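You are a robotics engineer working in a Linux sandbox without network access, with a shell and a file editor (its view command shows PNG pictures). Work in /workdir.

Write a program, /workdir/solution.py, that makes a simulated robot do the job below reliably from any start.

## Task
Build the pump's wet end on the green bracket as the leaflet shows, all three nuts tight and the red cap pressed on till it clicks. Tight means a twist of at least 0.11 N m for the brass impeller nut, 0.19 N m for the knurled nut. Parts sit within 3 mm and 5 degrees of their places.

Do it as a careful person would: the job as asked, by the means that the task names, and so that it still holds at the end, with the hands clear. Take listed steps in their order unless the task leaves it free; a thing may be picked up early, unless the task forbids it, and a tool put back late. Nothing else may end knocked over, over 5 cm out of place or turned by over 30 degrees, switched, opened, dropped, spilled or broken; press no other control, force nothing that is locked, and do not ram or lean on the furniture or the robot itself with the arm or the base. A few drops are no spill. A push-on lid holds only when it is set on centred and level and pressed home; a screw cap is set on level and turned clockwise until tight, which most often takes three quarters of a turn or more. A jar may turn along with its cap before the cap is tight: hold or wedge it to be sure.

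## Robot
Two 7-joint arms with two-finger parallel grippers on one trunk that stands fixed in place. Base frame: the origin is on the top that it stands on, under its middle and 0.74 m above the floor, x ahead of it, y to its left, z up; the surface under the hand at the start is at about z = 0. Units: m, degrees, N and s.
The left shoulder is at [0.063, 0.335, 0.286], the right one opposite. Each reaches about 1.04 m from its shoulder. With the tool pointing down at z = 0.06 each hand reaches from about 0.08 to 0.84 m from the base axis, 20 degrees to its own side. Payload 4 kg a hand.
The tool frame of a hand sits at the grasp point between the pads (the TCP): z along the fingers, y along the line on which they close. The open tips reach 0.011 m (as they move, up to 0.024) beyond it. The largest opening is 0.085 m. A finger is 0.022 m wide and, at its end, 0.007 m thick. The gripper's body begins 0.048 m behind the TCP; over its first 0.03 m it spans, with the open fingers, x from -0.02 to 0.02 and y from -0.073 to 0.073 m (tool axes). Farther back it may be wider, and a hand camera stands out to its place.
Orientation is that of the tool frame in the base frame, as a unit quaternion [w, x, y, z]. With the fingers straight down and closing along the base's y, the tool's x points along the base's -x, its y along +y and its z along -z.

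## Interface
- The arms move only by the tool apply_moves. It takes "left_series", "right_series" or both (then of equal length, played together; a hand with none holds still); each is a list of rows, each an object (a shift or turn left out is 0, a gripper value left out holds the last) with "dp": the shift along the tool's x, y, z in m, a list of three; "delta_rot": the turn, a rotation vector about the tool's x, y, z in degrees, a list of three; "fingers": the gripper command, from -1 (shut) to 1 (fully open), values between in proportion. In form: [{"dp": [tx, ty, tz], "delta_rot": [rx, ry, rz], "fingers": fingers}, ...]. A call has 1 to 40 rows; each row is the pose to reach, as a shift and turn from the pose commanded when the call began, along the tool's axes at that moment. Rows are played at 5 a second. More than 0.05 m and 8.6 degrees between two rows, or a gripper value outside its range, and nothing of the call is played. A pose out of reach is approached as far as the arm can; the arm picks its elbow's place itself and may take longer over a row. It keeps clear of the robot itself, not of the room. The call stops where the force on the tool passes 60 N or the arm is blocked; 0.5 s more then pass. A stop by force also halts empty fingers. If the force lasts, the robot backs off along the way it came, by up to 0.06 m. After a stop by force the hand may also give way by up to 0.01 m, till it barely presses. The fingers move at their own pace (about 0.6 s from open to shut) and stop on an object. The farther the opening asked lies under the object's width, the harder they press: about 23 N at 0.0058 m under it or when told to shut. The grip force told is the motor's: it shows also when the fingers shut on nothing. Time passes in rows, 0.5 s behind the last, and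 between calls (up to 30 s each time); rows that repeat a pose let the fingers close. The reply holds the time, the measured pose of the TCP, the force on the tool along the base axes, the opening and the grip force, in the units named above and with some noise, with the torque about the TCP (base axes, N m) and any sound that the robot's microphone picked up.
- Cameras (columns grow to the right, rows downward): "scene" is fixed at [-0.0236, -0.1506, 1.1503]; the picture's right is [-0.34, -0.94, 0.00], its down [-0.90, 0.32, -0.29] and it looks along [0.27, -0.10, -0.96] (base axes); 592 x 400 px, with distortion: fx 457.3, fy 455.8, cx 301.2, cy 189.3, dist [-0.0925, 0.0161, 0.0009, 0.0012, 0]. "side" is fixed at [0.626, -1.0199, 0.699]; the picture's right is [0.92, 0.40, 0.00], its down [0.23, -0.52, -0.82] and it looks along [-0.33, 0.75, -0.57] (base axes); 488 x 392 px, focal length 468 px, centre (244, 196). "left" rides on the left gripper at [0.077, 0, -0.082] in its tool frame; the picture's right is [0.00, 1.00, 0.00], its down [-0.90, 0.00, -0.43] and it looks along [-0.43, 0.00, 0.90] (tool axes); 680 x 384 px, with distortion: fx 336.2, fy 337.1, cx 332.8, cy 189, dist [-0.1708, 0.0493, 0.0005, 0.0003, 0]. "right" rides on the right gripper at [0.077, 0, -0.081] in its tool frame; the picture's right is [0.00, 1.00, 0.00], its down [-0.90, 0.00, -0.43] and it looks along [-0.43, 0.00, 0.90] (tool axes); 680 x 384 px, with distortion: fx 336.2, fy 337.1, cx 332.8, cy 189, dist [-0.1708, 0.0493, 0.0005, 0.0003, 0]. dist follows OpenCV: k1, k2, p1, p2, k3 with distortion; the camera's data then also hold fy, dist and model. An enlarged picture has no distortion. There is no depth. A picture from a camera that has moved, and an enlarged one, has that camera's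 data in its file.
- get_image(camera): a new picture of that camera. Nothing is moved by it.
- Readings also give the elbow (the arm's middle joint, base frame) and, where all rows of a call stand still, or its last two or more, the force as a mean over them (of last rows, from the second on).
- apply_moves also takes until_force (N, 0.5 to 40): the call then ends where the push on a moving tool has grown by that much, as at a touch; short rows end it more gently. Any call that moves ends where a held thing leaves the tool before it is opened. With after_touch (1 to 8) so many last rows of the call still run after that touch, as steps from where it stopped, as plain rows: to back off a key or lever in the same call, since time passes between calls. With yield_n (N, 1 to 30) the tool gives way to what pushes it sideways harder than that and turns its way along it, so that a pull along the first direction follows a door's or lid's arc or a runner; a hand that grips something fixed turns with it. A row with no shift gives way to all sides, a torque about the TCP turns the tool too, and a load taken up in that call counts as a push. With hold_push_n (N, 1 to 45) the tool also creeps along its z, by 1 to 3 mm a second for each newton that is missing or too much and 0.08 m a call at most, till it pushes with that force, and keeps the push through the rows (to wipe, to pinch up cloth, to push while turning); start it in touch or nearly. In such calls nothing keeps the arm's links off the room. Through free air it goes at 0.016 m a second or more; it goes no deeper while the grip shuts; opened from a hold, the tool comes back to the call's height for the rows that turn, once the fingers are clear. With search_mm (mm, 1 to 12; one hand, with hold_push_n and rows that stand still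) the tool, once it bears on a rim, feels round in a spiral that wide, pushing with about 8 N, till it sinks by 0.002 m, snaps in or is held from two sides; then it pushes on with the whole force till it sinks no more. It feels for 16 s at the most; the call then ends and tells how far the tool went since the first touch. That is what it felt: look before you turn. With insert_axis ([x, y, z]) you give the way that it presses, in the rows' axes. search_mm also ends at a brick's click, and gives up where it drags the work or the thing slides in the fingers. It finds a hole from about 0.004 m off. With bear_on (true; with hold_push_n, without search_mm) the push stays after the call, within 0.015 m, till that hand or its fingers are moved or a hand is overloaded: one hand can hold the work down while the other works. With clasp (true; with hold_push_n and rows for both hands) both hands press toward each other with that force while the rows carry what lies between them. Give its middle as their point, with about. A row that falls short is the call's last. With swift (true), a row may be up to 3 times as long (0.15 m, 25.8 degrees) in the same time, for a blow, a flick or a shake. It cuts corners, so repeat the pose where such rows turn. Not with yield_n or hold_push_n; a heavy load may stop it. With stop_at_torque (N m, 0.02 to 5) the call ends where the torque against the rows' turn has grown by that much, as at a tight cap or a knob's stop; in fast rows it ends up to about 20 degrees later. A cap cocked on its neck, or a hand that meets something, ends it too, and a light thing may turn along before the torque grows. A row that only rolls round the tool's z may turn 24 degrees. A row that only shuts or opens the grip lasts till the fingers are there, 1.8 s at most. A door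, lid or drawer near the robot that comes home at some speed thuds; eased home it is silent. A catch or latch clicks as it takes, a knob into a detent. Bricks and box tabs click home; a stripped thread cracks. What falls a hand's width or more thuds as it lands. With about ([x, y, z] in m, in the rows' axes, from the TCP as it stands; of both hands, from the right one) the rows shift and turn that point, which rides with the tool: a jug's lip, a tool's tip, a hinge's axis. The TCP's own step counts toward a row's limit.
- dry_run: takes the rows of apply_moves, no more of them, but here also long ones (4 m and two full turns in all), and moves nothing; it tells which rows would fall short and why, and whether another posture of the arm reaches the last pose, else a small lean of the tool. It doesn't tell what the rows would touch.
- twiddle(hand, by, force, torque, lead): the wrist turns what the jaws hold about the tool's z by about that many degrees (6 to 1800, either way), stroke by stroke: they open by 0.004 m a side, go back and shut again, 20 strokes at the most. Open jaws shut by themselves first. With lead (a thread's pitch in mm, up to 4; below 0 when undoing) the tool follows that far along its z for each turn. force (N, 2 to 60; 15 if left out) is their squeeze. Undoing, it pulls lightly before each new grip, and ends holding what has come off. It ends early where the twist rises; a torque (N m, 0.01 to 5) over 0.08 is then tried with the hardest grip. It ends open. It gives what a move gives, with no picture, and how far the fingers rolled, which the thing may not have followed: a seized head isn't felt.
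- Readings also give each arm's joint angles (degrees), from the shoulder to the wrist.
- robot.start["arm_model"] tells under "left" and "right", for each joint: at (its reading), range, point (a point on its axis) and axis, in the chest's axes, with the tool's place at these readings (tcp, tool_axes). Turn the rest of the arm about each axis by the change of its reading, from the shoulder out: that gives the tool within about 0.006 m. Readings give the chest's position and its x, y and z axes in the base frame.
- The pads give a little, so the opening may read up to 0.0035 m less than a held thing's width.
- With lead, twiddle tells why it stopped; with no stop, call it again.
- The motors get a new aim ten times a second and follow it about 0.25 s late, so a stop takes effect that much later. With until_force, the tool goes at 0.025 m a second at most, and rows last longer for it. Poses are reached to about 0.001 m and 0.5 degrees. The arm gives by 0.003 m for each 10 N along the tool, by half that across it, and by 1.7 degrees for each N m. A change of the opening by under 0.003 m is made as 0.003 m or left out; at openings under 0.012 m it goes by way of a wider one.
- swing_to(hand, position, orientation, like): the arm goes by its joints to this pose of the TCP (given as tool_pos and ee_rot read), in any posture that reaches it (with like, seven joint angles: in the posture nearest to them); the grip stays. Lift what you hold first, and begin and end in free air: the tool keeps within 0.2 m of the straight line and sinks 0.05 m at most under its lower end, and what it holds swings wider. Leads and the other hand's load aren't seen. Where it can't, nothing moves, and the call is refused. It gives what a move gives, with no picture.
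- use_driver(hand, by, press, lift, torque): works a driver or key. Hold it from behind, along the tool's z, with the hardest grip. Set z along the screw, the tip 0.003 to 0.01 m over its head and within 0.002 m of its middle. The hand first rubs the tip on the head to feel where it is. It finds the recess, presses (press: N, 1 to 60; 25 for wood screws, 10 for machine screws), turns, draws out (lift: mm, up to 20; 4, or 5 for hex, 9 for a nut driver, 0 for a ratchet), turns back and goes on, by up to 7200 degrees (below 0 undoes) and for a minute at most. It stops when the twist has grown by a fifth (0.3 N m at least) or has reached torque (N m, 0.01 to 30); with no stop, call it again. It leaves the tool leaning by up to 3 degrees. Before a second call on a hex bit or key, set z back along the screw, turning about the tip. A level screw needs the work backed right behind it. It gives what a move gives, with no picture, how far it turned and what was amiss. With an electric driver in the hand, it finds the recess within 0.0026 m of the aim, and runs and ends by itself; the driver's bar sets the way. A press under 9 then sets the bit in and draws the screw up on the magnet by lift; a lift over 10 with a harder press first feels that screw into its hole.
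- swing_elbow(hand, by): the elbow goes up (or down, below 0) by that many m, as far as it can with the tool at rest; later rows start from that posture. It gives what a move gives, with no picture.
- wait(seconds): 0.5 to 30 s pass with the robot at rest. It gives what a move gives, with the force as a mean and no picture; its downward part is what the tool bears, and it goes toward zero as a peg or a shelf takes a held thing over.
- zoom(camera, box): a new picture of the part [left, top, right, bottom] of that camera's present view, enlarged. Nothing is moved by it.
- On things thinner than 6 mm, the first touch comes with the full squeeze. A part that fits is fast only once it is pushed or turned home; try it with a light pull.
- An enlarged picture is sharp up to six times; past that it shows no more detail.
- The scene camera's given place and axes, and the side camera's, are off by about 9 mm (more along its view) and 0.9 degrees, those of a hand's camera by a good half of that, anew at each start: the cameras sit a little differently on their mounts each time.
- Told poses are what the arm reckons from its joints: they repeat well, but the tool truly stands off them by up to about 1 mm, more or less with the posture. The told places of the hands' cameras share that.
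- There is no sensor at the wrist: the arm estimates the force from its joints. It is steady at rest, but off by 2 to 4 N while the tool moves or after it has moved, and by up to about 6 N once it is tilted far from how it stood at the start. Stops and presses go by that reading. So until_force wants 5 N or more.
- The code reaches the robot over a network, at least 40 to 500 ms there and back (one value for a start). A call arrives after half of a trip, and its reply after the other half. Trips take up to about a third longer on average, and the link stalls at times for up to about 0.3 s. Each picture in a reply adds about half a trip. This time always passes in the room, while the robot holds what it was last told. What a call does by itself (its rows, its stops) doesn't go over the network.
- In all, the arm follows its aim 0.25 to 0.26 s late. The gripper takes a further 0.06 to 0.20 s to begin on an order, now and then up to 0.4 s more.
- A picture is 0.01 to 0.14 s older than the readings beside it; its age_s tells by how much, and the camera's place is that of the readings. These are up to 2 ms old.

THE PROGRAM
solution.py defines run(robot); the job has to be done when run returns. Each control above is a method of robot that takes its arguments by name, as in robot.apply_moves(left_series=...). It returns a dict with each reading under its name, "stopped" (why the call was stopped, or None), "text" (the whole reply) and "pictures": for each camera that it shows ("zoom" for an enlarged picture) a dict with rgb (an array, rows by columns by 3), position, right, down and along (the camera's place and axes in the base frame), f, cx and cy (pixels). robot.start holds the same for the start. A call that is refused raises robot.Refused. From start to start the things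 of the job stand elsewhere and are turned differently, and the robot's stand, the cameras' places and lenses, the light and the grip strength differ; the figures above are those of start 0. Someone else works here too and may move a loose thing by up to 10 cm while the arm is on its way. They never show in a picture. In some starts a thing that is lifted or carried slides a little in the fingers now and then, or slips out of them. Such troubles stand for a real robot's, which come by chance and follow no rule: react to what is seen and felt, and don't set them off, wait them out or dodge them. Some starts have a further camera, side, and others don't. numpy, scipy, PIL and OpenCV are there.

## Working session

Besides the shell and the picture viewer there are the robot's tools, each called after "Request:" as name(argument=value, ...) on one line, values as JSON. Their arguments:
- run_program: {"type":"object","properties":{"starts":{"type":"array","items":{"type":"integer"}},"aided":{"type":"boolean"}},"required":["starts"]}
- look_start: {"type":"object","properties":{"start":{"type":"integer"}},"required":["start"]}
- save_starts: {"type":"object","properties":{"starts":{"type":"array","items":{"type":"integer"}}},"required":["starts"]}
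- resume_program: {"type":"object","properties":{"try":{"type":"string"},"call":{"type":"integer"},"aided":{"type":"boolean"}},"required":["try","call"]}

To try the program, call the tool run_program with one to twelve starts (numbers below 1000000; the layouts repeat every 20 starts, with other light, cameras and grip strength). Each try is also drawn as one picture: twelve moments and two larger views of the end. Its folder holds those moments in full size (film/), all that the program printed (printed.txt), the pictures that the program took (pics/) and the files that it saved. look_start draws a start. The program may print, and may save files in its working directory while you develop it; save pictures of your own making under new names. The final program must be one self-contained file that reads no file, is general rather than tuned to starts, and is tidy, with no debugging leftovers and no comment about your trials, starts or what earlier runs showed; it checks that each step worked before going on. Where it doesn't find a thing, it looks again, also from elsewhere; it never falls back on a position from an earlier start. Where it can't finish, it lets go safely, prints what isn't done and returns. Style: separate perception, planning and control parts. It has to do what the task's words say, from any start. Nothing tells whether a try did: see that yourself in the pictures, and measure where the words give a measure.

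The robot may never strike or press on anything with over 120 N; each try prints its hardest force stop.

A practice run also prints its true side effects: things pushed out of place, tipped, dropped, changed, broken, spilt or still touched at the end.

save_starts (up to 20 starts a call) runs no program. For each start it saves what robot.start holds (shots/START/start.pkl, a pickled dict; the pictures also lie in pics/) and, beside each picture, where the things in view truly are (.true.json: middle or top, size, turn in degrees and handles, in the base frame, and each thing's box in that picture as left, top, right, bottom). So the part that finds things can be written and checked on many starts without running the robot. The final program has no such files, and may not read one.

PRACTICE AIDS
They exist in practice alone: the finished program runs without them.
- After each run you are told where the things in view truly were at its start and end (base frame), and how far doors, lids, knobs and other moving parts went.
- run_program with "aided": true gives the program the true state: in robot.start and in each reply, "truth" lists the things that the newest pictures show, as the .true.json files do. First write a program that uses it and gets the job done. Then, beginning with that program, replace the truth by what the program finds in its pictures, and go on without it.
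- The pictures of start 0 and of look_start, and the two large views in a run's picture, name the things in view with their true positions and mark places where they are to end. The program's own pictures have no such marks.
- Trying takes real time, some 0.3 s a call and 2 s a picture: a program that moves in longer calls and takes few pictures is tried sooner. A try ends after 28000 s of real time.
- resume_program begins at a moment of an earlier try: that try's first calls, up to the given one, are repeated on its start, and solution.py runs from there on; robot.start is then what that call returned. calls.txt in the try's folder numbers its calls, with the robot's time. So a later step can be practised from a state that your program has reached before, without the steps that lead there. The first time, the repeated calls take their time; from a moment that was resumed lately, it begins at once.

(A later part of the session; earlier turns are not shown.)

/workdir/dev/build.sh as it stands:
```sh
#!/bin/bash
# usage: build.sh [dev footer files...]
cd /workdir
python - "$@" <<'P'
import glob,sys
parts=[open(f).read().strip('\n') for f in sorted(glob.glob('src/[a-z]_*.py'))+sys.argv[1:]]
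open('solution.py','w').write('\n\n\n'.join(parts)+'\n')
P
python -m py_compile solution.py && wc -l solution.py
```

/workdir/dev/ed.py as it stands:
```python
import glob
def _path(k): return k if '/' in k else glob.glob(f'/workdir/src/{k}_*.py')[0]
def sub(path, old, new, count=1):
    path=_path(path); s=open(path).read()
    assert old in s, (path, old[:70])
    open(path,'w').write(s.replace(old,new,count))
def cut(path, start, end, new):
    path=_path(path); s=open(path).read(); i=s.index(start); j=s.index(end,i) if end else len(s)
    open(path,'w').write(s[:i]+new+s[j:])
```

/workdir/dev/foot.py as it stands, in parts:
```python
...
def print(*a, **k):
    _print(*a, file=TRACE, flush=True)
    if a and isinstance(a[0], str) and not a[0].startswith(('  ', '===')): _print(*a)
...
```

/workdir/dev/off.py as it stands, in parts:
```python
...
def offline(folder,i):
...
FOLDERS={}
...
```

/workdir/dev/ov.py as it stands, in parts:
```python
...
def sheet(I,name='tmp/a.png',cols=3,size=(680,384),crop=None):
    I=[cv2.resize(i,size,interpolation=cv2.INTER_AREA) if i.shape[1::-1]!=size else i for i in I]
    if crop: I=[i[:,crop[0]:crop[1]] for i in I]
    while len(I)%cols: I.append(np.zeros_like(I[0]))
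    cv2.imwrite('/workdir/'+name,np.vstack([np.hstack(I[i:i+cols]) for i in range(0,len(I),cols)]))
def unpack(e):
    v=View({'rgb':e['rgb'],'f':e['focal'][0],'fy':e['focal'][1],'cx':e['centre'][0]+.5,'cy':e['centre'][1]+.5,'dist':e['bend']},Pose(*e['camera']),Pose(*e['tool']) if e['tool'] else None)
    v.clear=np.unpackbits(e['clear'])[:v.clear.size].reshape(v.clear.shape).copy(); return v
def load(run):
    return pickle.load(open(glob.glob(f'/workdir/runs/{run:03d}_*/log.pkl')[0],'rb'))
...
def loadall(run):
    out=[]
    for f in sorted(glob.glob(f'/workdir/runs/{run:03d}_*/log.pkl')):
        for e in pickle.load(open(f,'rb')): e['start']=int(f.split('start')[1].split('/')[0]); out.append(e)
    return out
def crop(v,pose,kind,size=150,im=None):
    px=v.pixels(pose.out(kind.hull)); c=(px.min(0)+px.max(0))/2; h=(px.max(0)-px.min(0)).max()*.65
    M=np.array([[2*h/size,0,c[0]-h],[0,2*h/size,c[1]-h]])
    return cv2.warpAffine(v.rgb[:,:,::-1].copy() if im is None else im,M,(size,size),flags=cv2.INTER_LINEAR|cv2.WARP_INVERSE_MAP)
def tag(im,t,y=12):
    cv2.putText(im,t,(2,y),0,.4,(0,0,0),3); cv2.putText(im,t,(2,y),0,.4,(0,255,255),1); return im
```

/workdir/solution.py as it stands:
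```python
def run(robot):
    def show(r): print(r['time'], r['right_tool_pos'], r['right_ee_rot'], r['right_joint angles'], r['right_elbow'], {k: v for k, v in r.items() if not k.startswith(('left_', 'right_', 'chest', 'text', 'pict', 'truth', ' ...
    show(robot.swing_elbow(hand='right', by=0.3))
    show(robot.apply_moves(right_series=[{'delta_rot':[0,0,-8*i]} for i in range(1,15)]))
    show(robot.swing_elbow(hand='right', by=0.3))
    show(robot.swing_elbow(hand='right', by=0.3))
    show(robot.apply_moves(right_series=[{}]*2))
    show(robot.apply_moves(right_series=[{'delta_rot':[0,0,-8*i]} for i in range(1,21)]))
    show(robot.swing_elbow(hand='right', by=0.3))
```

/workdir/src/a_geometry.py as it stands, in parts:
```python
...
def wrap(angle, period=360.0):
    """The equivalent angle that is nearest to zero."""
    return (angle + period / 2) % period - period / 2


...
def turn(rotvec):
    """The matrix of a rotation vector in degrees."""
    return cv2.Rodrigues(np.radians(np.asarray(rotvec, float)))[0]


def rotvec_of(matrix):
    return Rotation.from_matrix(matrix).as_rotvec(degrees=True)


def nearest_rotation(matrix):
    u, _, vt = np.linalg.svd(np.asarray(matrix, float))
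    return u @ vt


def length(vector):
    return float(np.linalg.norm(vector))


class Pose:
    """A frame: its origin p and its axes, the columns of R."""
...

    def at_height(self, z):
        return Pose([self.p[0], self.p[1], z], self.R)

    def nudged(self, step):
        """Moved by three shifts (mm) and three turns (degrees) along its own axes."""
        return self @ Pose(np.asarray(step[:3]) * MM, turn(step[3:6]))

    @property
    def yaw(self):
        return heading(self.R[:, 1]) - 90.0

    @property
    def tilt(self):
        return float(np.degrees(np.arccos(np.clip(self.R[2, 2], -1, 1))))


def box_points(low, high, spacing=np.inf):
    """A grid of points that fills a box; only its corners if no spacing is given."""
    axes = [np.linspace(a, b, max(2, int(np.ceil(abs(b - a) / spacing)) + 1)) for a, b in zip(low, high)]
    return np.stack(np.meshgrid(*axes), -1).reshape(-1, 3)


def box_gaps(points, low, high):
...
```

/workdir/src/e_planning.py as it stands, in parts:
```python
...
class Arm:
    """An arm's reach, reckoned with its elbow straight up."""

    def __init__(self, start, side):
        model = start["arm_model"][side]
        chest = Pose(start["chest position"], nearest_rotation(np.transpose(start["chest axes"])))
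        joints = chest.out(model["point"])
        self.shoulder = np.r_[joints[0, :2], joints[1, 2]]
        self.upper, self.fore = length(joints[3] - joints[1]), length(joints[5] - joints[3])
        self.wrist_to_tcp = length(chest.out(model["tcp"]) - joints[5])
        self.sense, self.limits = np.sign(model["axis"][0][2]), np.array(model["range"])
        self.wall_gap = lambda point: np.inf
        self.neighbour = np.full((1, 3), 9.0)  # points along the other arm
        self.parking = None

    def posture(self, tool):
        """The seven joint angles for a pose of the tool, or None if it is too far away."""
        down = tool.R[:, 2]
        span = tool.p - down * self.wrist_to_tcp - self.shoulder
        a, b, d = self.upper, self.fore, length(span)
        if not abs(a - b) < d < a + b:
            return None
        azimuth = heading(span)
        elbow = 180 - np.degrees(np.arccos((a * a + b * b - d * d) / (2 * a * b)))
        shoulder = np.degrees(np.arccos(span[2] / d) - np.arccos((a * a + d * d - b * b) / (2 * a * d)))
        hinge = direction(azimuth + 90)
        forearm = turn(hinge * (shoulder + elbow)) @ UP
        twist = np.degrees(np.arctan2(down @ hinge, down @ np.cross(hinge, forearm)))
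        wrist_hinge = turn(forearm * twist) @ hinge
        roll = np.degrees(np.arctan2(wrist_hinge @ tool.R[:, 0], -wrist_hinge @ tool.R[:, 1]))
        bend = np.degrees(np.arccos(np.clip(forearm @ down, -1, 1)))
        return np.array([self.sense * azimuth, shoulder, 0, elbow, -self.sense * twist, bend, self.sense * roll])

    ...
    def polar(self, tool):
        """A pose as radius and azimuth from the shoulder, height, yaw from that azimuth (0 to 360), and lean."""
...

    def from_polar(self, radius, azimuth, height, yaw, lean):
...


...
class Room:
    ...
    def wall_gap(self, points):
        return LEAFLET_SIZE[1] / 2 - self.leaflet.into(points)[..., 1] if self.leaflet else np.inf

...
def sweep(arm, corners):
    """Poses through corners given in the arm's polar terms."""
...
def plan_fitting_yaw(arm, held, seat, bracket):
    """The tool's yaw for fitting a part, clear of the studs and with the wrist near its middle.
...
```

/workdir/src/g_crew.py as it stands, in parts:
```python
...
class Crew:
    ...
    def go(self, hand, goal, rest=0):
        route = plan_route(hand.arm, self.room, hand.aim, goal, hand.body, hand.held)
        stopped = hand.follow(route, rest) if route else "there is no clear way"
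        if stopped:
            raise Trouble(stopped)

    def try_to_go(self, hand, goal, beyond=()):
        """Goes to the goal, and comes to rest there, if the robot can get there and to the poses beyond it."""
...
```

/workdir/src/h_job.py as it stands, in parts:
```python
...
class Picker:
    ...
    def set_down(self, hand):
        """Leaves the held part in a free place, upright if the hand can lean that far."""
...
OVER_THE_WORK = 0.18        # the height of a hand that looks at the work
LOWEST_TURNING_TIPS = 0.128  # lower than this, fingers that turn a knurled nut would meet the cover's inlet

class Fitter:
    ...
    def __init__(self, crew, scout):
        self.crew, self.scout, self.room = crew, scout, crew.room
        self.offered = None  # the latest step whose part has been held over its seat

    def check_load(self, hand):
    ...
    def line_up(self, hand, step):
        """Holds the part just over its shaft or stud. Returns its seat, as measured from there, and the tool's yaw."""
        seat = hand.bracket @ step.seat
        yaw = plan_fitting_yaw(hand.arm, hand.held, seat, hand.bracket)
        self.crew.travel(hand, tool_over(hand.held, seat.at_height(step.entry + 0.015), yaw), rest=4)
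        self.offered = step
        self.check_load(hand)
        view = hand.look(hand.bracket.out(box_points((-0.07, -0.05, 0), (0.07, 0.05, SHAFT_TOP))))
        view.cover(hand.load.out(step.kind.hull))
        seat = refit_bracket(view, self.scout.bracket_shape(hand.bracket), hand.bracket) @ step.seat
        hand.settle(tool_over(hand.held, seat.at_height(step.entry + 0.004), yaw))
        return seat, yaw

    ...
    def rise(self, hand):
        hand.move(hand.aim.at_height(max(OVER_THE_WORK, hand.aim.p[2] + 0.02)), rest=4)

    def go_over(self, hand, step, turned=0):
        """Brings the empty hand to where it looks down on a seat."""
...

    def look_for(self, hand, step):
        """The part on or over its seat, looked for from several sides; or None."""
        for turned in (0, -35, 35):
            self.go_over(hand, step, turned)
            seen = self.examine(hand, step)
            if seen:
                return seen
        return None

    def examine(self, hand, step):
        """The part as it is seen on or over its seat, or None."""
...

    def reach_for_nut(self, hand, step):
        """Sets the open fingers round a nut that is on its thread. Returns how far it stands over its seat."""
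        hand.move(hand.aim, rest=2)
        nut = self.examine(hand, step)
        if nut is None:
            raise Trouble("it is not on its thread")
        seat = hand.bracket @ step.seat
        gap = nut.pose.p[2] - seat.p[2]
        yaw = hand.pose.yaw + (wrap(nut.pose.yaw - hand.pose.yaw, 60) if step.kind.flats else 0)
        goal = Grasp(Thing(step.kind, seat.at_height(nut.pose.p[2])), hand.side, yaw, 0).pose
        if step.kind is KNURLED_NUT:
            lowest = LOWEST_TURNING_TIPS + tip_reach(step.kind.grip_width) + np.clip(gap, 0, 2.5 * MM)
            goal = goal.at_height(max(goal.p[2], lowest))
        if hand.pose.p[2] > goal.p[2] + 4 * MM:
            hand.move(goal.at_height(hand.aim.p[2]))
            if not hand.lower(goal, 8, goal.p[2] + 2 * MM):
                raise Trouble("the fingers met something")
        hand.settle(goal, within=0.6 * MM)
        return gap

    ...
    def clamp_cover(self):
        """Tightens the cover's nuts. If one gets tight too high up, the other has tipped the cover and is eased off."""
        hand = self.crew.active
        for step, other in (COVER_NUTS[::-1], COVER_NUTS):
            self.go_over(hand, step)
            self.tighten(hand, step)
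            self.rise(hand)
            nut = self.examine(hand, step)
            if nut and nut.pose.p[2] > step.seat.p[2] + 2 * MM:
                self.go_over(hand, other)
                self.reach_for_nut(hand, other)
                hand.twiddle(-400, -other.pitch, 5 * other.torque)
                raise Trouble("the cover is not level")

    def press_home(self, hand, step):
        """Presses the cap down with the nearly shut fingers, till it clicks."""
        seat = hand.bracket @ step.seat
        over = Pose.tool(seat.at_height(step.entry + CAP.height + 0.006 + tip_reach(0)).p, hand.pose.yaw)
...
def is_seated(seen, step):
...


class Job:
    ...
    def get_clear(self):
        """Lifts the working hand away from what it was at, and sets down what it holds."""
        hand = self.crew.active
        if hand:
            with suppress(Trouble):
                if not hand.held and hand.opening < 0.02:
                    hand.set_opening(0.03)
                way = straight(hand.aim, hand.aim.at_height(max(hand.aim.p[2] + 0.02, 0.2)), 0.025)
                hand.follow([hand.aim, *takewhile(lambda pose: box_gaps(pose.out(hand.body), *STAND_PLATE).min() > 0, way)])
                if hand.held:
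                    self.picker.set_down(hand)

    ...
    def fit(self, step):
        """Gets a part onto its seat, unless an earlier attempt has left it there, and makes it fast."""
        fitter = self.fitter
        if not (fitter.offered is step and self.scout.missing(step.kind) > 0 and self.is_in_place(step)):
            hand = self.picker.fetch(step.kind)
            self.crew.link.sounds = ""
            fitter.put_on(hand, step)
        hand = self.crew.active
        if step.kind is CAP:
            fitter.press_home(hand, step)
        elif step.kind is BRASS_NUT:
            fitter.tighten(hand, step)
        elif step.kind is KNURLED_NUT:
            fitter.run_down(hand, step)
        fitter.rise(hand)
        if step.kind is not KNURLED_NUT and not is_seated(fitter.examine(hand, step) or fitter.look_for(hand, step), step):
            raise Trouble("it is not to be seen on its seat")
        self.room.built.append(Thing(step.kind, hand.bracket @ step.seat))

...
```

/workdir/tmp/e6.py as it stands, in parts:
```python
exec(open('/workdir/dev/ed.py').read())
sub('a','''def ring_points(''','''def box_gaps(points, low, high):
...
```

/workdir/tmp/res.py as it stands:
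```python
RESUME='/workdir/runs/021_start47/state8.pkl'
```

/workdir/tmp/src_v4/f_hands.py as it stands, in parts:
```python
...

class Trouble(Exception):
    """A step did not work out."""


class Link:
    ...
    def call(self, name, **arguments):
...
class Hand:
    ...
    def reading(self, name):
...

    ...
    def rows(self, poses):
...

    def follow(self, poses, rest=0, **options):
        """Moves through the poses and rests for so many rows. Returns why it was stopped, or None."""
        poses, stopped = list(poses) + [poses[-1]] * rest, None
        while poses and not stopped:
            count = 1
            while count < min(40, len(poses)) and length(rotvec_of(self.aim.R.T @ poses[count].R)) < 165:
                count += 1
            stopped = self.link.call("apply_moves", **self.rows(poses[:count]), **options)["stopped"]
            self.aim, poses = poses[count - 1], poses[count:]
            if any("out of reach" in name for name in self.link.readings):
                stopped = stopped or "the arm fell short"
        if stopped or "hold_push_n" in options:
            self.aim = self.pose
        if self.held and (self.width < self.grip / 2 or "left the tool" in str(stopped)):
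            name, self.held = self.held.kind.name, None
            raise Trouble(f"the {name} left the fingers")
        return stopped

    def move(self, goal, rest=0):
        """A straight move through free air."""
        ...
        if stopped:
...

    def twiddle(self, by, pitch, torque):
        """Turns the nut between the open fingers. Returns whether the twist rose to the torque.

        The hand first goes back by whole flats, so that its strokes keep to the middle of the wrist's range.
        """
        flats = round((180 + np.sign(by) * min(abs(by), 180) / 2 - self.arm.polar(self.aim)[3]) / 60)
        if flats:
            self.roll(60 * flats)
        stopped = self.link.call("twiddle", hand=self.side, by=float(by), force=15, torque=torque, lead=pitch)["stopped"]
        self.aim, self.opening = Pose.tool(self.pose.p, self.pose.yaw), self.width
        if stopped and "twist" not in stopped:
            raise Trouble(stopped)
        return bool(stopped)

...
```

```bash
cd /workdir && cat > tmp/s2.py <<'E'
exec(open('/workdir/dev/ov.py').read())
L=[e for e in pickle.load(open('/workdir/runs/028_start63/log.pkl','rb')) if e['tag']=='seated' and e['kind']=='knurled nut']
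print([round(e['score'],2) for e in L])
I=[]
for e in [L[1],L[3],L[5],L[8],L[9],L[10],L[11],L[13]]:
    v=unpack(e); P=Pose(*e['pose']); I.append(tag(crop(v,P,KNURLED_NUT,300),f"{e['score']:.2f}"))
sheet(I,cols=4,size=(300,300))
S=[e['score'] for r in (26,27,28) for e in loadall(r) if e['tag']=='seated' and e['kind']=='knurled nut' and e['start']!=63]; print(np.percentile(S,[0,1,5,25,50]),len(S))
E
python tmp/s2.py; grep -n -A22 '^def fit_seated\|^def is_borne_out' src/d_*.py | cut -c1-170
```

```text
[0.4, 0.43, 0.45, 0.41, 0.28, 0.53, 0.15, 0.35, 0.44, 0.13, 0.35, 0.67, 0.11, 0.32, 0.73, 0.11, 0.35, 0.47, 0.11, 0.34, 0.49, 0.13, 0.36, 0.49, 0.1, 0.35, 0.48, 0.13, 0.33, 0.49, 0.1, 0.33, 0.48, 0.11, 0.35, 0.48, 0.13, 0.33, 0.51, 0.12, 0.35, 0.49, 0.12, 0.3, 0.51, 0.13, 0.33, 0.52, 0.11, 0.35, 0.5, 0.11, 0.32, 0.5, 0.12, 0.29, 0.73, 0.1, 0.3, 0.44, 0.1, 0.29, 0.46, 0.11]
[0.23 0.23 0.26 0.35 0.41] 93
128:def is_borne_out(view, thing, least_if_faint=0.28):
129-    """Whether the view shows the part's edges, and its mark if that is in sight."""
130-    return (thing.is_sure or thing.kind.faint and thing.score > least_if_faint) and shows_mark(view, thing) is not False
131-
132-
133-def recognise(view, guesses, span, possible):
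134-    """Which of the possible kinds stands where the guesses say, be it one that they name or one that looks like it; or None."""
135-    places = {guess.kind.part: guess.pose for guess in guesses[::-1]}
136-    for guess, family in product(guesses, LOOK_ALIKES):
137-        if guess.kind.part in family:
138-            places = {**dict.fromkeys(family, guess.pose), **places}
139-    fits = [fit_standing([view], kind, places[kind.part].nudged([0, 0, 0, 0, 0, by]), span)
140-            for kind in possible if kind.part in places for by in (range(0, 360, 90) if kind.lies else (0,))]
141-    fits = [fit for fit in fits if is_borne_out(view, fit)]
142-    return max(fits, key=lambda fit: fit.score + fit.kind.mark_worth * bool(shows_mark(view, fit)), default=None)
143-
144-
145-def fit_bracket(view, near):
146-    """The bracket near a place, or None. The brass outlet tells its front from its back."""
147-    grain = max(1.5 * MM, 1 / view.scale(near.p))
148-    pose = best_of([view], BRACKET.shape, near, shift_grid(2 * grain, grain), np.arange(0, 180, 2.0), 2 * grain)
149-    pose = refine([view], BRACKET.shape, pose, [5, 5, 10, 1, 1, 3], (4, 2, 1))
150-    pose = Pose.upright(pose.p * [1, 1, 0] + (view.camera.p - pose.p) * [1, 1, 0] * pose.p[2] / -view.camera.p[2], pose.yaw)
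--
206:def fit_seated(view, kind, seat, others):
207-    """A part at or above its seat as the view shows it; others are the things round it."""
208-    shape = kind.shape.among([(other.kind.shape, seat.inverse() @ other.pose) for other in others])
209-    heights = np.arange(-4, max(20, (SHAFT_TOP - seat.p[2]) / MM), 0.5)[:, None] * MM * UP
210-    turns = np.arange(0, kind.period, kind.period / 12) if kind in NUTS else (0.0,)
211-    pose = best_of([view], shape, seat, heights, turns, MM)
212-    pose = refine([view], shape, pose, [0.4, 0.4, 2, 1, 1, 3 if kind.period else 0])
213-    return Thing(kind, pose, match_score([view], shape, pose))
214-
215-
216-def fit_leaflet(views, near, span, turns):
217-    """The leaflet near a pose, by its outline, which is brighter inside than outside; with a score from 0 to 1."""
218-    half, slope = np.array([LEAFLET_SIZE[0] / 2, 0, 0]), LEAFLET_RISE / length(LEAFLET_RISE)
219-    rim, inward = [], []
220-    for share in np.linspace(0.03, 0.97, 20):
221-        foot, middle = LEAFLET_FOOT + half * (2 * share - 1), LEAFLET_FOOT + LEAFLET_RISE * share
222-        rim += [foot, foot + LEAFLET_RISE, middle - half, middle + half]
223-        inward += [slope, -slope, [1, 0, 0], [-1, 0, 0]]
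224-    rim, inward = np.array(rim), np.array(inward) * 0.005
225-    step = max(0.003, span / 30)
226-    shifts, best, best_score = shift_grid(span, step, near.R.T[:2]), near, -1.0
227-    shifts = shifts[np.abs(shifts @ near.R[:, 1]) <= max(span / 2, 0.03)]
228-    greys = [view.tone().mean(-1) for view in views]
```

View /workdir/tmp/a.png

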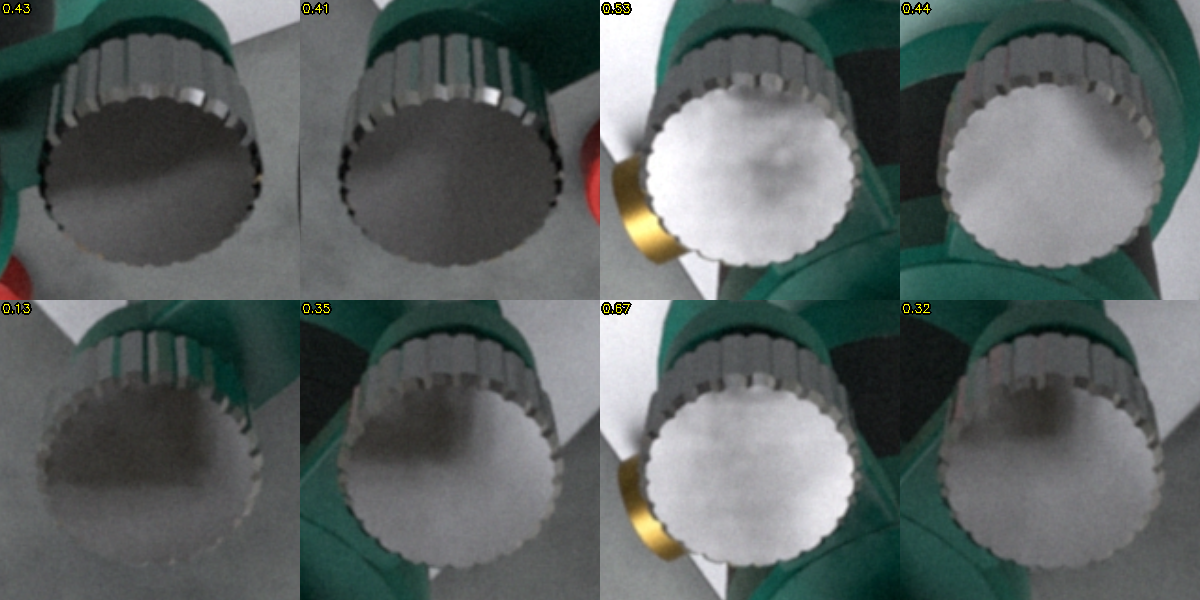

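```bash
cd /workdir && cat > tmp/e7.py <<'E'
exec(open('/workdir/dev/ed.py').read())
sub('e','''    """An arm's reach, reckoned with its elbow straight up."""''','''    """An arm's joints, and its reach as reckoned with the elbow straight up."""''')
sub('e','''        joints = chest.out(model["point"])
''','''        joints = chest.out(model["point"])
        self.joints = list(zip(joints, model["axis"] @ chest.R.T, model["at"]))
        self.tool = chest @ Pose(model["tcp"], nearest_rotation(np.transpose(model["tool_axes"])))
''')
sub('e','length(chest.out(model["tcp"]) - joints[5])','length(self.tool.p - joints[5])')
sub('e','''    def posture(self, tool):''','''    def links(self, angles):
        """For these joint angles: the tool's pose, a point on each joint's axis, and those axes."""
        frame, points, axes = Pose(), [], []
        for (point, axis, zero), angle in zip(self.joints, angles):
            points.append(frame.out(point))
            axes.append(frame.R @ axis)
            R = turn(axis * (angle - zero))
            frame = frame @ Pose(point - R @ point, R)
        return frame @ self.tool, np.array(points), np.array(axes)

    def elbow_path(self, angles, poses):
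        """Where the elbow wanders as the robot takes the tool through these poses, with the least turning of its joints."""
        for pose in poses:
            free = np.ones(7, bool)
            for _ in range(3):
                tool, points, axes = self.links(angles)
                jacobian = np.vstack([np.cross(axes, tool.p - points).T, axes.T]) * free
                miss = np.r_[pose.p - tool.p, np.radians(rotvec_of(pose.R @ tool.R.T))]
                wanted = angles + np.degrees(jacobian.T @ np.linalg.solve(jacobian @ jacobian.T + 1e-4 * np.eye(6), miss))
                angles = np.clip(wanted, *self.limits.T)
                free &= angles == wanted
            yield points[3]

    def posture(self, tool):''')
sub('f','''    @property
    def twist(self):
        """How far the elbow has wandered round from its place on top."""
        return abs(self.reading("joint angles")[2])
''','''    @property
    def angles(self):
        return np.array(self.reading("joint angles"))

    @property
    def twist(self):
        """How far the elbow has wandered round from its place on top."""
        return abs(self.angles[2])

    @property
    def winding(self):
        """How far the tool is rolled from the middle of the wrist's range."""
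        roll = -self.arm.sense * self.angles[6]
        return roll + wrap(self.arm.polar(self.aim)[3] - 180 - roll)
''')
cut('f','''    def follow(self, poses''','''            stopped = self.link.call("apply_moves"''','''    def safe_rows(self, poses):
        """How many of the poses may go into one call. Near the wall they are few, and none may take the elbow into it."""
        poses = list(takewhile(lambda pose: length(rotvec_of(self.aim.R.T @ pose.R)) < 165, poses[:40]))
        now, *gaps = self.arm.wall_gap(np.array(list(self.arm.elbow_path(self.angles, [self.aim] + poses))))
        clear = list(takewhile(lambda gap: gap > min(ELBOW_FROM_WALL, now - 3 * MM), gaps))
        far = list(takewhile(lambda gap: gap > min(ELBOW_FROM_WALL + 0.08, now - 3 * MM), gaps))
        return min(len(clear), len(far) + 3)

    def follow(self, poses, rest=0, **options):
        """Moves through the poses and rests for so many rows. Returns why it was stopped, or None."""
        poses, stopped, lifts = list(poses) + [poses[-1]] * rest, None, 0
        while poses and not stopped:
            count = self.safe_rows(poses)
            if not count:
                lifts += 1
                self.link.call("swing_elbow", hand=self.side, by=0.3)
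                stopped = "the elbow would meet the wall" if lifts > 12 else None
                continue
''')
sub('f','''class Trouble(Exception):''','''ELBOW_FROM_WALL = 0.115  # the least distance of an elbow's middle


class Trouble(Exception):''')
sub('e',"        self.wall_gap = lambda point: np.inf\n","        self.wall_gap = None                   # tells how far points are from the wall\n")
sub('e',"[..., 1] if self.leaflet else np.inf","[..., 1] if self.leaflet else np.ones(np.shape(points)[:-1])")
sub('f','''    def twiddle(self''','''    def unwind(self):
        """Rolls back by a flat or two if the wrist is near the end of its range."""
        if abs(self.winding) > 145 or abs(self.angles[6]) > 150:
            self.roll(-120 * np.sign(self.winding))

    def twiddle(self''')
sub('f',"flats = round((180 + np.sign(by) * min(abs(by), 180) / 2 - self.arm.polar(self.aim)[3]) / 60)","flats = round((np.sign(by) * min(abs(by), 180) / 2 - self.winding) / 60)")
sub('f','''            raise Trouble(stopped)
        return bool(stopped)''','''            raise Trouble(stopped)
        self.unwind()
        return bool(stopped)''')
sub('h','''                if hand.held:
                    self.picker.set_down(hand)''','''                if hand.aim.p[2] > 0.19 and abs(hand.angles[6]) > 170:
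                    hand.unwind()
                if hand.held:
                    self.picker.set_down(hand)''')
sub('h','''        for turned in (0, -35, 35):
            self.go_over(hand, step, turned)
            seen = self.examine(hand, step)
            if seen:
                return seen
        return None
''','''        self.rise(hand)
        for turned in (0, -35, 35, -70):
            self.go_over(hand, step, turned)
            seen = self.examine(hand, step)
            if seen:
                return seen
        return None

    def find(self, hand, step):
        return self.examine(hand, step) or self.look_for(hand, step)
''')
sub('h','''        nut = self.examine(hand, step)
        if nut is None:''','''        nut = self.find(hand, step)
        if nut is None:''')
sub('h','''            nut = self.examine(hand, step)
            if nut and nut''','''            nut = self.find(hand, step)
            if nut and nut''')
sub('h',"is_seated(fitter.examine(hand, step) or fitter.look_for(hand, step), step)","is_seated(fitter.find(hand, step), step)")
sub('h',"        hand.move(hand.aim.at_height(max(OVER_THE_WORK, hand.aim.p[2] + 0.02)), rest=4)\n","        hand.move(hand.aim.at_height(max(OVER_THE_WORK, hand.aim.p[2] + 0.02)), rest=4)\n")
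E
python tmp/e7.py; cat > tmp/k4.py <<'E'
exec(open('/workdir/dev/off.py').read()); import time
job=offline(FOLDERS[11],0); room=job.room
for s,h in job.crew.hands.items():
    a=h.arm; p=a.from_polar(.4,10,.2,250,0); q=a.posture(p); print(s,a.sense,q.round(),a.links(q)[0].p-p.p,rotvec_of(a.links(q)[0].R@p.R.T))
a=job.crew.hands['left'].arm; q=np.array([58,9,-4,76,0,95,-52.]); A=a.links(q)[0]; B=a.links(np.array([-1,57,-54,98,14,16,53.]))[0]; print(a.polar(A),a.polar(B))
P=sweep(a,[a.polar(A),a.polar(B)]); t=time.time(); print((a.wall_gap(np.array(list(a.elbow_path(q,P))))*1e3).round(),time.time()-t)
E
python tmp/k4.py
```

```text
left -1.0 [-10.  19.   0. 104.  -0.  56. -70.] [ 0. -0.  0.] [-0.   -0.01  0.02]
right 1.0 [ 10.  19.   0. 104.   0.  56.  70.] [-0.  0. -0.] [-0.01  0.01  0.04]
[  0.38 -61.94   0.42 232.    -0.47] [  0.62 -47.83   0.13 136.41  44.49]
[321. 321. 321. 320. 319. 316. 311. 303. 285. 255. 209. 156. 104.  59.] 0.0073053836822509766
```

```bash
cd /workdir && cat > tmp/e8.py <<'E'
exec(open('/workdir/dev/ed.py').read())
sub('f',"roll = -self.arm.sense * self.angles[6]","roll = self.arm.sense * self.angles[6]")
cut('f','''    def safe_rows(''','''            if not count:''','''    def safe_rows(self, poses, least_gap):
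        """How many of the poses may go into one call: few if they take the elbow near the wall, none that take it too near."""
        gaps = self.arm.wall_gap(np.array(list(self.arm.elbow_path(self.angles, poses))))
        clear, far = (int(np.cumprod(gaps > least).sum()) for least in (least_gap, least_gap + 0.08))
        return min(clear, far + 4)

    def follow(self, poses, rest=0, **options):
        """Moves through the poses and rests for so many rows. Returns why it was stopped, or None."""
        poses, stopped, lifts = list(poses) + [poses[-1]] * rest, None, 0
        least_gap = min(ELBOW_FROM_WALL, self.arm.wall_gap(np.array(self.reading("elbow"))) - 8 * MM)
        while poses and not stopped:
            batch = list(takewhile(lambda pose: length(rotvec_of(self.aim.R.T @ pose.R)) < 165, poses[:40]))
            count = len(batch) if options else self.safe_rows(batch, least_gap)
''')
E
python tmp/e8.py; sed -n '/def follow/,/return stopped/p' src/f_hands.py; python - <<'E'
exec(open('/workdir/dev/off.py').read())
for n in (0,10,19):
    st=pickle.load(open(f'/workdir/shots/{n}/start.pkl','rb'))
    for s in SIDES: a=Arm(st,s); print((a.links(np.array(st[s+'_joint angles']))[1][3]-st[s+'_elbow'])*1e3)
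E
grep -a '^===' runs/028_start62/trace.txt | tail -2;  grep -a '^===' runs/028_start63/trace.txt | tail -1; grep -a '^===' runs/028_start71/trace.txt | head -4
echo "RESUME='/workdir/runs/028_start62/state11.pkl'" > tmp/res.py; dev/build.sh dev/dbg.py tmp/res.py dev/foot.py
```

```text
    def follow(self, poses, rest=0, **options):
        """Moves through the poses and rests for so many rows. Returns why it was stopped, or None."""
        poses, stopped, lifts = list(poses) + [poses[-1]] * rest, None, 0
        least_gap = min(ELBOW_FROM_WALL, self.arm.wall_gap(np.array(self.reading("elbow"))) - 8 * MM)
        while poses and not stopped:
            batch = list(takewhile(lambda pose: length(rotvec_of(self.aim.R.T @ pose.R)) < 165, poses[:40]))
            count = len(batch) if options else self.safe_rows(batch, least_gap)
            if not count:
                lifts += 1
                self.link.call("swing_elbow", hand=self.side, by=0.3)
                stopped = "the elbow would meet the wall" if lifts > 12 else None
                continue
            stopped = self.link.call("apply_moves", **self.rows(poses[:count]), **options)["stopped"]
            self.aim, poses = poses[count - 1], poses[count:]
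            if any("out of reach" in name for name in self.link.readings):
                stopped = stopped or "the arm fell short"
        if stopped or "hold_push_n" in options:
            self.aim = self.pose
        if self.held and (self.width < self.grip / 2 or "left the tool" in str(stopped)):
            name, self.held = self.held.kind.name, None
            raise Trouble(f"the {name} left the fingers")
        return stopped
[0.26 0.16 0.4 ]
[ 0.04 -0.03 -0.41]
[-0.56 -0.38  0.68]
[ 0.35 -0.41  0.21]
[ 0.02  0.17 -0.57]
[ 0.43 -0.26  0.23]
=== step 10 knurled nut call 325 real 400
=== step 11 knurled nut call 367 real 523
=== step 11 knurled nut call 481 real 670
=== step 0 ceramic seal ring call 66 real 71
=== step 1 spring seal call 102 real 108
=== step 2 seal chamber call 140 real 144
=== step 3 impeller call 255 real 325
2438 solution.py
```

Request:
resume_program(try="028_start62", call=367, aided=true)

```text
start 62: the program ran to its end; ended at 1245 s after 101 calls; force stops 0; side effects: none; picture: runs/031_start62/film.png
truly, at the start (base frame, m): ceramic seal ring middle [0.25, 0.269, 0.005], turned 149.0 degrees; spring seal middle [0.275, 0.184, 0.008], turned -57.0 degrees; steel seal chamber middle [0.163, 0.213, 0.014], turned 46.0 degrees; impeller middle [0.392, 0.12, 0.011], turned -76.0 degrees; impeller middle [0.092, 0.087, 0.011], turned -62.0 degrees; impeller middle [0.235, 0.448, 0.011], turned 100.0 degrees; diffuser ring middle [0.134, -0.138, 0.013], turned -46.0 degrees; diffuser ring middle [0.247, -0.279, 0.013], turned 88.0 degrees; inlet cover middle [0.376, -0.258, 0.027], turned -32.0 degrees; brass impeller nut middle [0.191, -0.064, 0.008], turned 176.0 degrees; knurled nut middle [0.343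, -0.061, 0.009], turned -71.0 degrees; knurled nut middle [0.369, -0.38, 0.009], turned -41.0 degrees; red dust cap middle [0.252, -0.148, 0.008], turned 70.0 degrees; leaflet middle [0.574, -0.03, 0.133], turned -88.0 degrees
truly, at the end (base frame, m): ceramic seal ring middle [0.27, 0.05, 0.038], turned 165.0 degrees; spring seal middle [0.27, 0.05, 0.051], turned -61.0 degrees; steel seal chamber middle [0.27, 0.049, 0.048], turned 47.0 degrees; impeller middle [0.27, 0.05, 0.07], turned -92.0 degrees; impeller middle [0.27, 0.05, 0.092], turned -93.0 degrees; impeller middle [0.27, 0.05, 0.114], turned -33.0 degrees; diffuser ring middle [0.27, 0.049, 0.07], turned -96.0 degrees; diffuser ring middle [0.27, 0.049, 0.092], turned 23.0 degrees; inlet cover middle [0.269, 0.049, 0.129], turned -90.0 degrees; brass impeller nut middle [0.27, 0.05, 0.133], turned -90.0 degrees; knurled nut middle [0.27, -0.002, 0.127], turned 22.0 degrees; knurled nut middle [0.27, 0.102, 0.126], turned 96.0 degrees; red dust cap middle [0.269, 0.05, 0.152], turned 94.0 degrees; leaflet middle [0.574, -0.03, 0.133], turned -88.0 degrees
The wet end is built.
real 285 cpu 4
```

```bash
cd /workdir && echo "RESUME='/workdir/runs/028_start63/state11.pkl'" > tmp/res.py; dev/build.sh dev/dbg.py tmp/res.py dev/foot.py
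```

```text
2438 solution.py
```

Request:
resume_program(try="028_start63", call=481, aided=true)

```text
start 63: the program ran to its end; ended at 1507 s after 118 calls; force stops 0; side effects: none; picture: runs/032_start63/film.png
truly, at the start (base frame, m): ceramic seal ring middle [0.456, 0.335, 0.005], turned 121.0 degrees; spring seal middle [0.498, 0.442, 0.008], turned -59.0 degrees; steel seal chamber middle [0.248, 0.34, 0.014], turned 121.0 degrees; impeller middle [0.372, 0.327, 0.011], turned -154.0 degrees; impeller middle [0.182, -0.021, 0.011], turned 35.0 degrees; impeller middle [0.453, 0.204, 0.011], turned 61.0 degrees; diffuser ring middle [0.147, 0.238, 0.013], turned -54.0 degrees; diffuser ring middle [0.31, -0.176, 0.013], turned 176.0 degrees; inlet cover middle [0.217, -0.349, 0.027], turned -174.0 degrees; brass impeller nut middle [0.247, -0.076, 0.008], turned -58.0 degrees; knurled nut middle [0.139, -0.213, 0.009], turned -172.0 degrees; knurled nut middle [0.507, -0.121, 0.009], turned 35.0 degrees; red dust cap middle [0.206, 0.152, 0.008], turned 171.0 degrees; leaflet middle [0.62, 0.151, 0.133], turned -90.0 degrees
truly, at the end (base frame, m): ceramic seal ring middle [0.32, 0.1, 0.038], turned -153.0 degrees; spring seal middle [0.32, 0.1, 0.051], turned -50.0 degrees; steel seal chamber middle [0.32, 0.099, 0.048], turned 91.0 degrees; impeller middle [0.32, 0.1, 0.07], turned 146.0 degrees; impeller middle [0.32, 0.1, 0.114], turned 30.0 degrees; impeller middle [0.32, 0.1, 0.092], turned 90.0 degrees; diffuser ring middle [0.32, 0.1, 0.093], turned -68.0 degrees; diffuser ring middle [0.32, 0.099, 0.071], turned -174.0 degrees; inlet cover middle [0.32, 0.1, 0.129], turned -91.0 degrees; brass impeller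 nut middle [0.32, 0.1, 0.134], turned 86.0 degrees; knurled nut middle [0.32, 0.152, 0.126], turned 23.0 degrees; knurled nut middle [0.32, 0.048, 0.127], turned -46.0 degrees; red dust cap middle [0.32, 0.1, 0.152], turned 50.0 degrees
The wet end is built.
real 327 cpu 5
```

```bash
cd /workdir && cat > tmp/e9.py <<'E'
exec(open('/workdir/dev/ed.py').read())
sub('h',"        self.offered = None  # the latest step whose part has been held over its seat\n","        self.offers = dict.fromkeys(STEPS, 0)  # how often each step's part has been held over its seat\n")
sub('h','''        yaw = plan_fitting_yaw(hand.arm, hand.held, seat, hand.bracket)
''','''        yaw = plan_fitting_yaw(hand.arm, hand.held, seat, hand.bracket)
        if step.kind in NUTS:
            yaw += SIDES_OF_VIEW[self.offers[step] % len(SIDES_OF_VIEW)]
''')
sub('h',"        self.offered = step\n","        self.offers[step] += 1\n")
sub('h',"fitter.offered is step and","fitter.offers[step] and")
sub('h',"for turned in (0, -35, 35, -70):","for turned in SIDES_OF_VIEW:")
sub('h',"LOWEST_TURNING_TIPS = 0.128","SIDES_OF_VIEW = (0, -35, 35, -70)  # turns of that hand; bright steel looks different from each side\nLOWEST_TURNING_TIPS = 0.128")
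E
python tmp/e9.py; dev/build.sh dev/dbg.py dev/foot.py; python - <<'E'
exec(open('/workdir/dev/ov.py').read())
L=[e for r in (26,27,28) for e in loadall(r)]
for tg in ('held','seated'):
  for k in PARTS:
    S=[e['score'] for e in L if e['tag']==tg and e['kind']==k.name and e['start']!=63]; print(tg,k.name,len(S),np.sort(S)[:5].round(2),np.median(S).round(2))
E
```

```text
2438 solution.py
held ceramic seal ring 15 [0.59 0.62 0.62 0.63 0.65] 0.67
held spring seal 13 [0.53 0.65 0.69 0.73 0.73] 0.75
held seal chamber 13 [0.48 0.64 0.65 0.67 0.67] 0.69
held impeller 38 [0.46 0.48 0.5  0.54 0.54] 0.61
held diffuser ring 37 [0.7  0.72 0.73 0.73 0.73] 0.75
held brass nut 12 [0.47 0.48 0.49 0.49 0.53] 0.57
held inlet cover 11 [0.64 0.64 0.67 0.67 0.69] 0.69
held knurled nut 25 [0.31 0.37 0.38 0.45 0.46] 0.57
held red cap 10 [0.68 0.68 0.7  0.71 0.71] 0.73
seated ceramic seal ring 19 [0.11 0.12 0.13 0.14 0.76] 0.78
seated spring seal 16 [0.2  0.2  0.22 0.7  0.73] 0.75
seated seal chamber 14 [0.13 0.39 0.73 0.74 0.74] 0.79
seated impeller 40 [0.18 0.34 0.42 0.48 0.51] 0.57
seated diffuser ring 30 [0.19 0.21 0.22 0.29 0.64] 0.68
seated brass nut 43 [0.52 0.53 0.53 0.54 0.55] 0.6
seated inlet cover 11 [0.58 0.63 0.64 0.64 0.65] 0.65
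seated knurled nut 93 [0.23 0.23 0.24 0.25 0.26] 0.41
seated red cap 12 [0.77 0.79 0.79 0.8  0.8 ] 0.8
```

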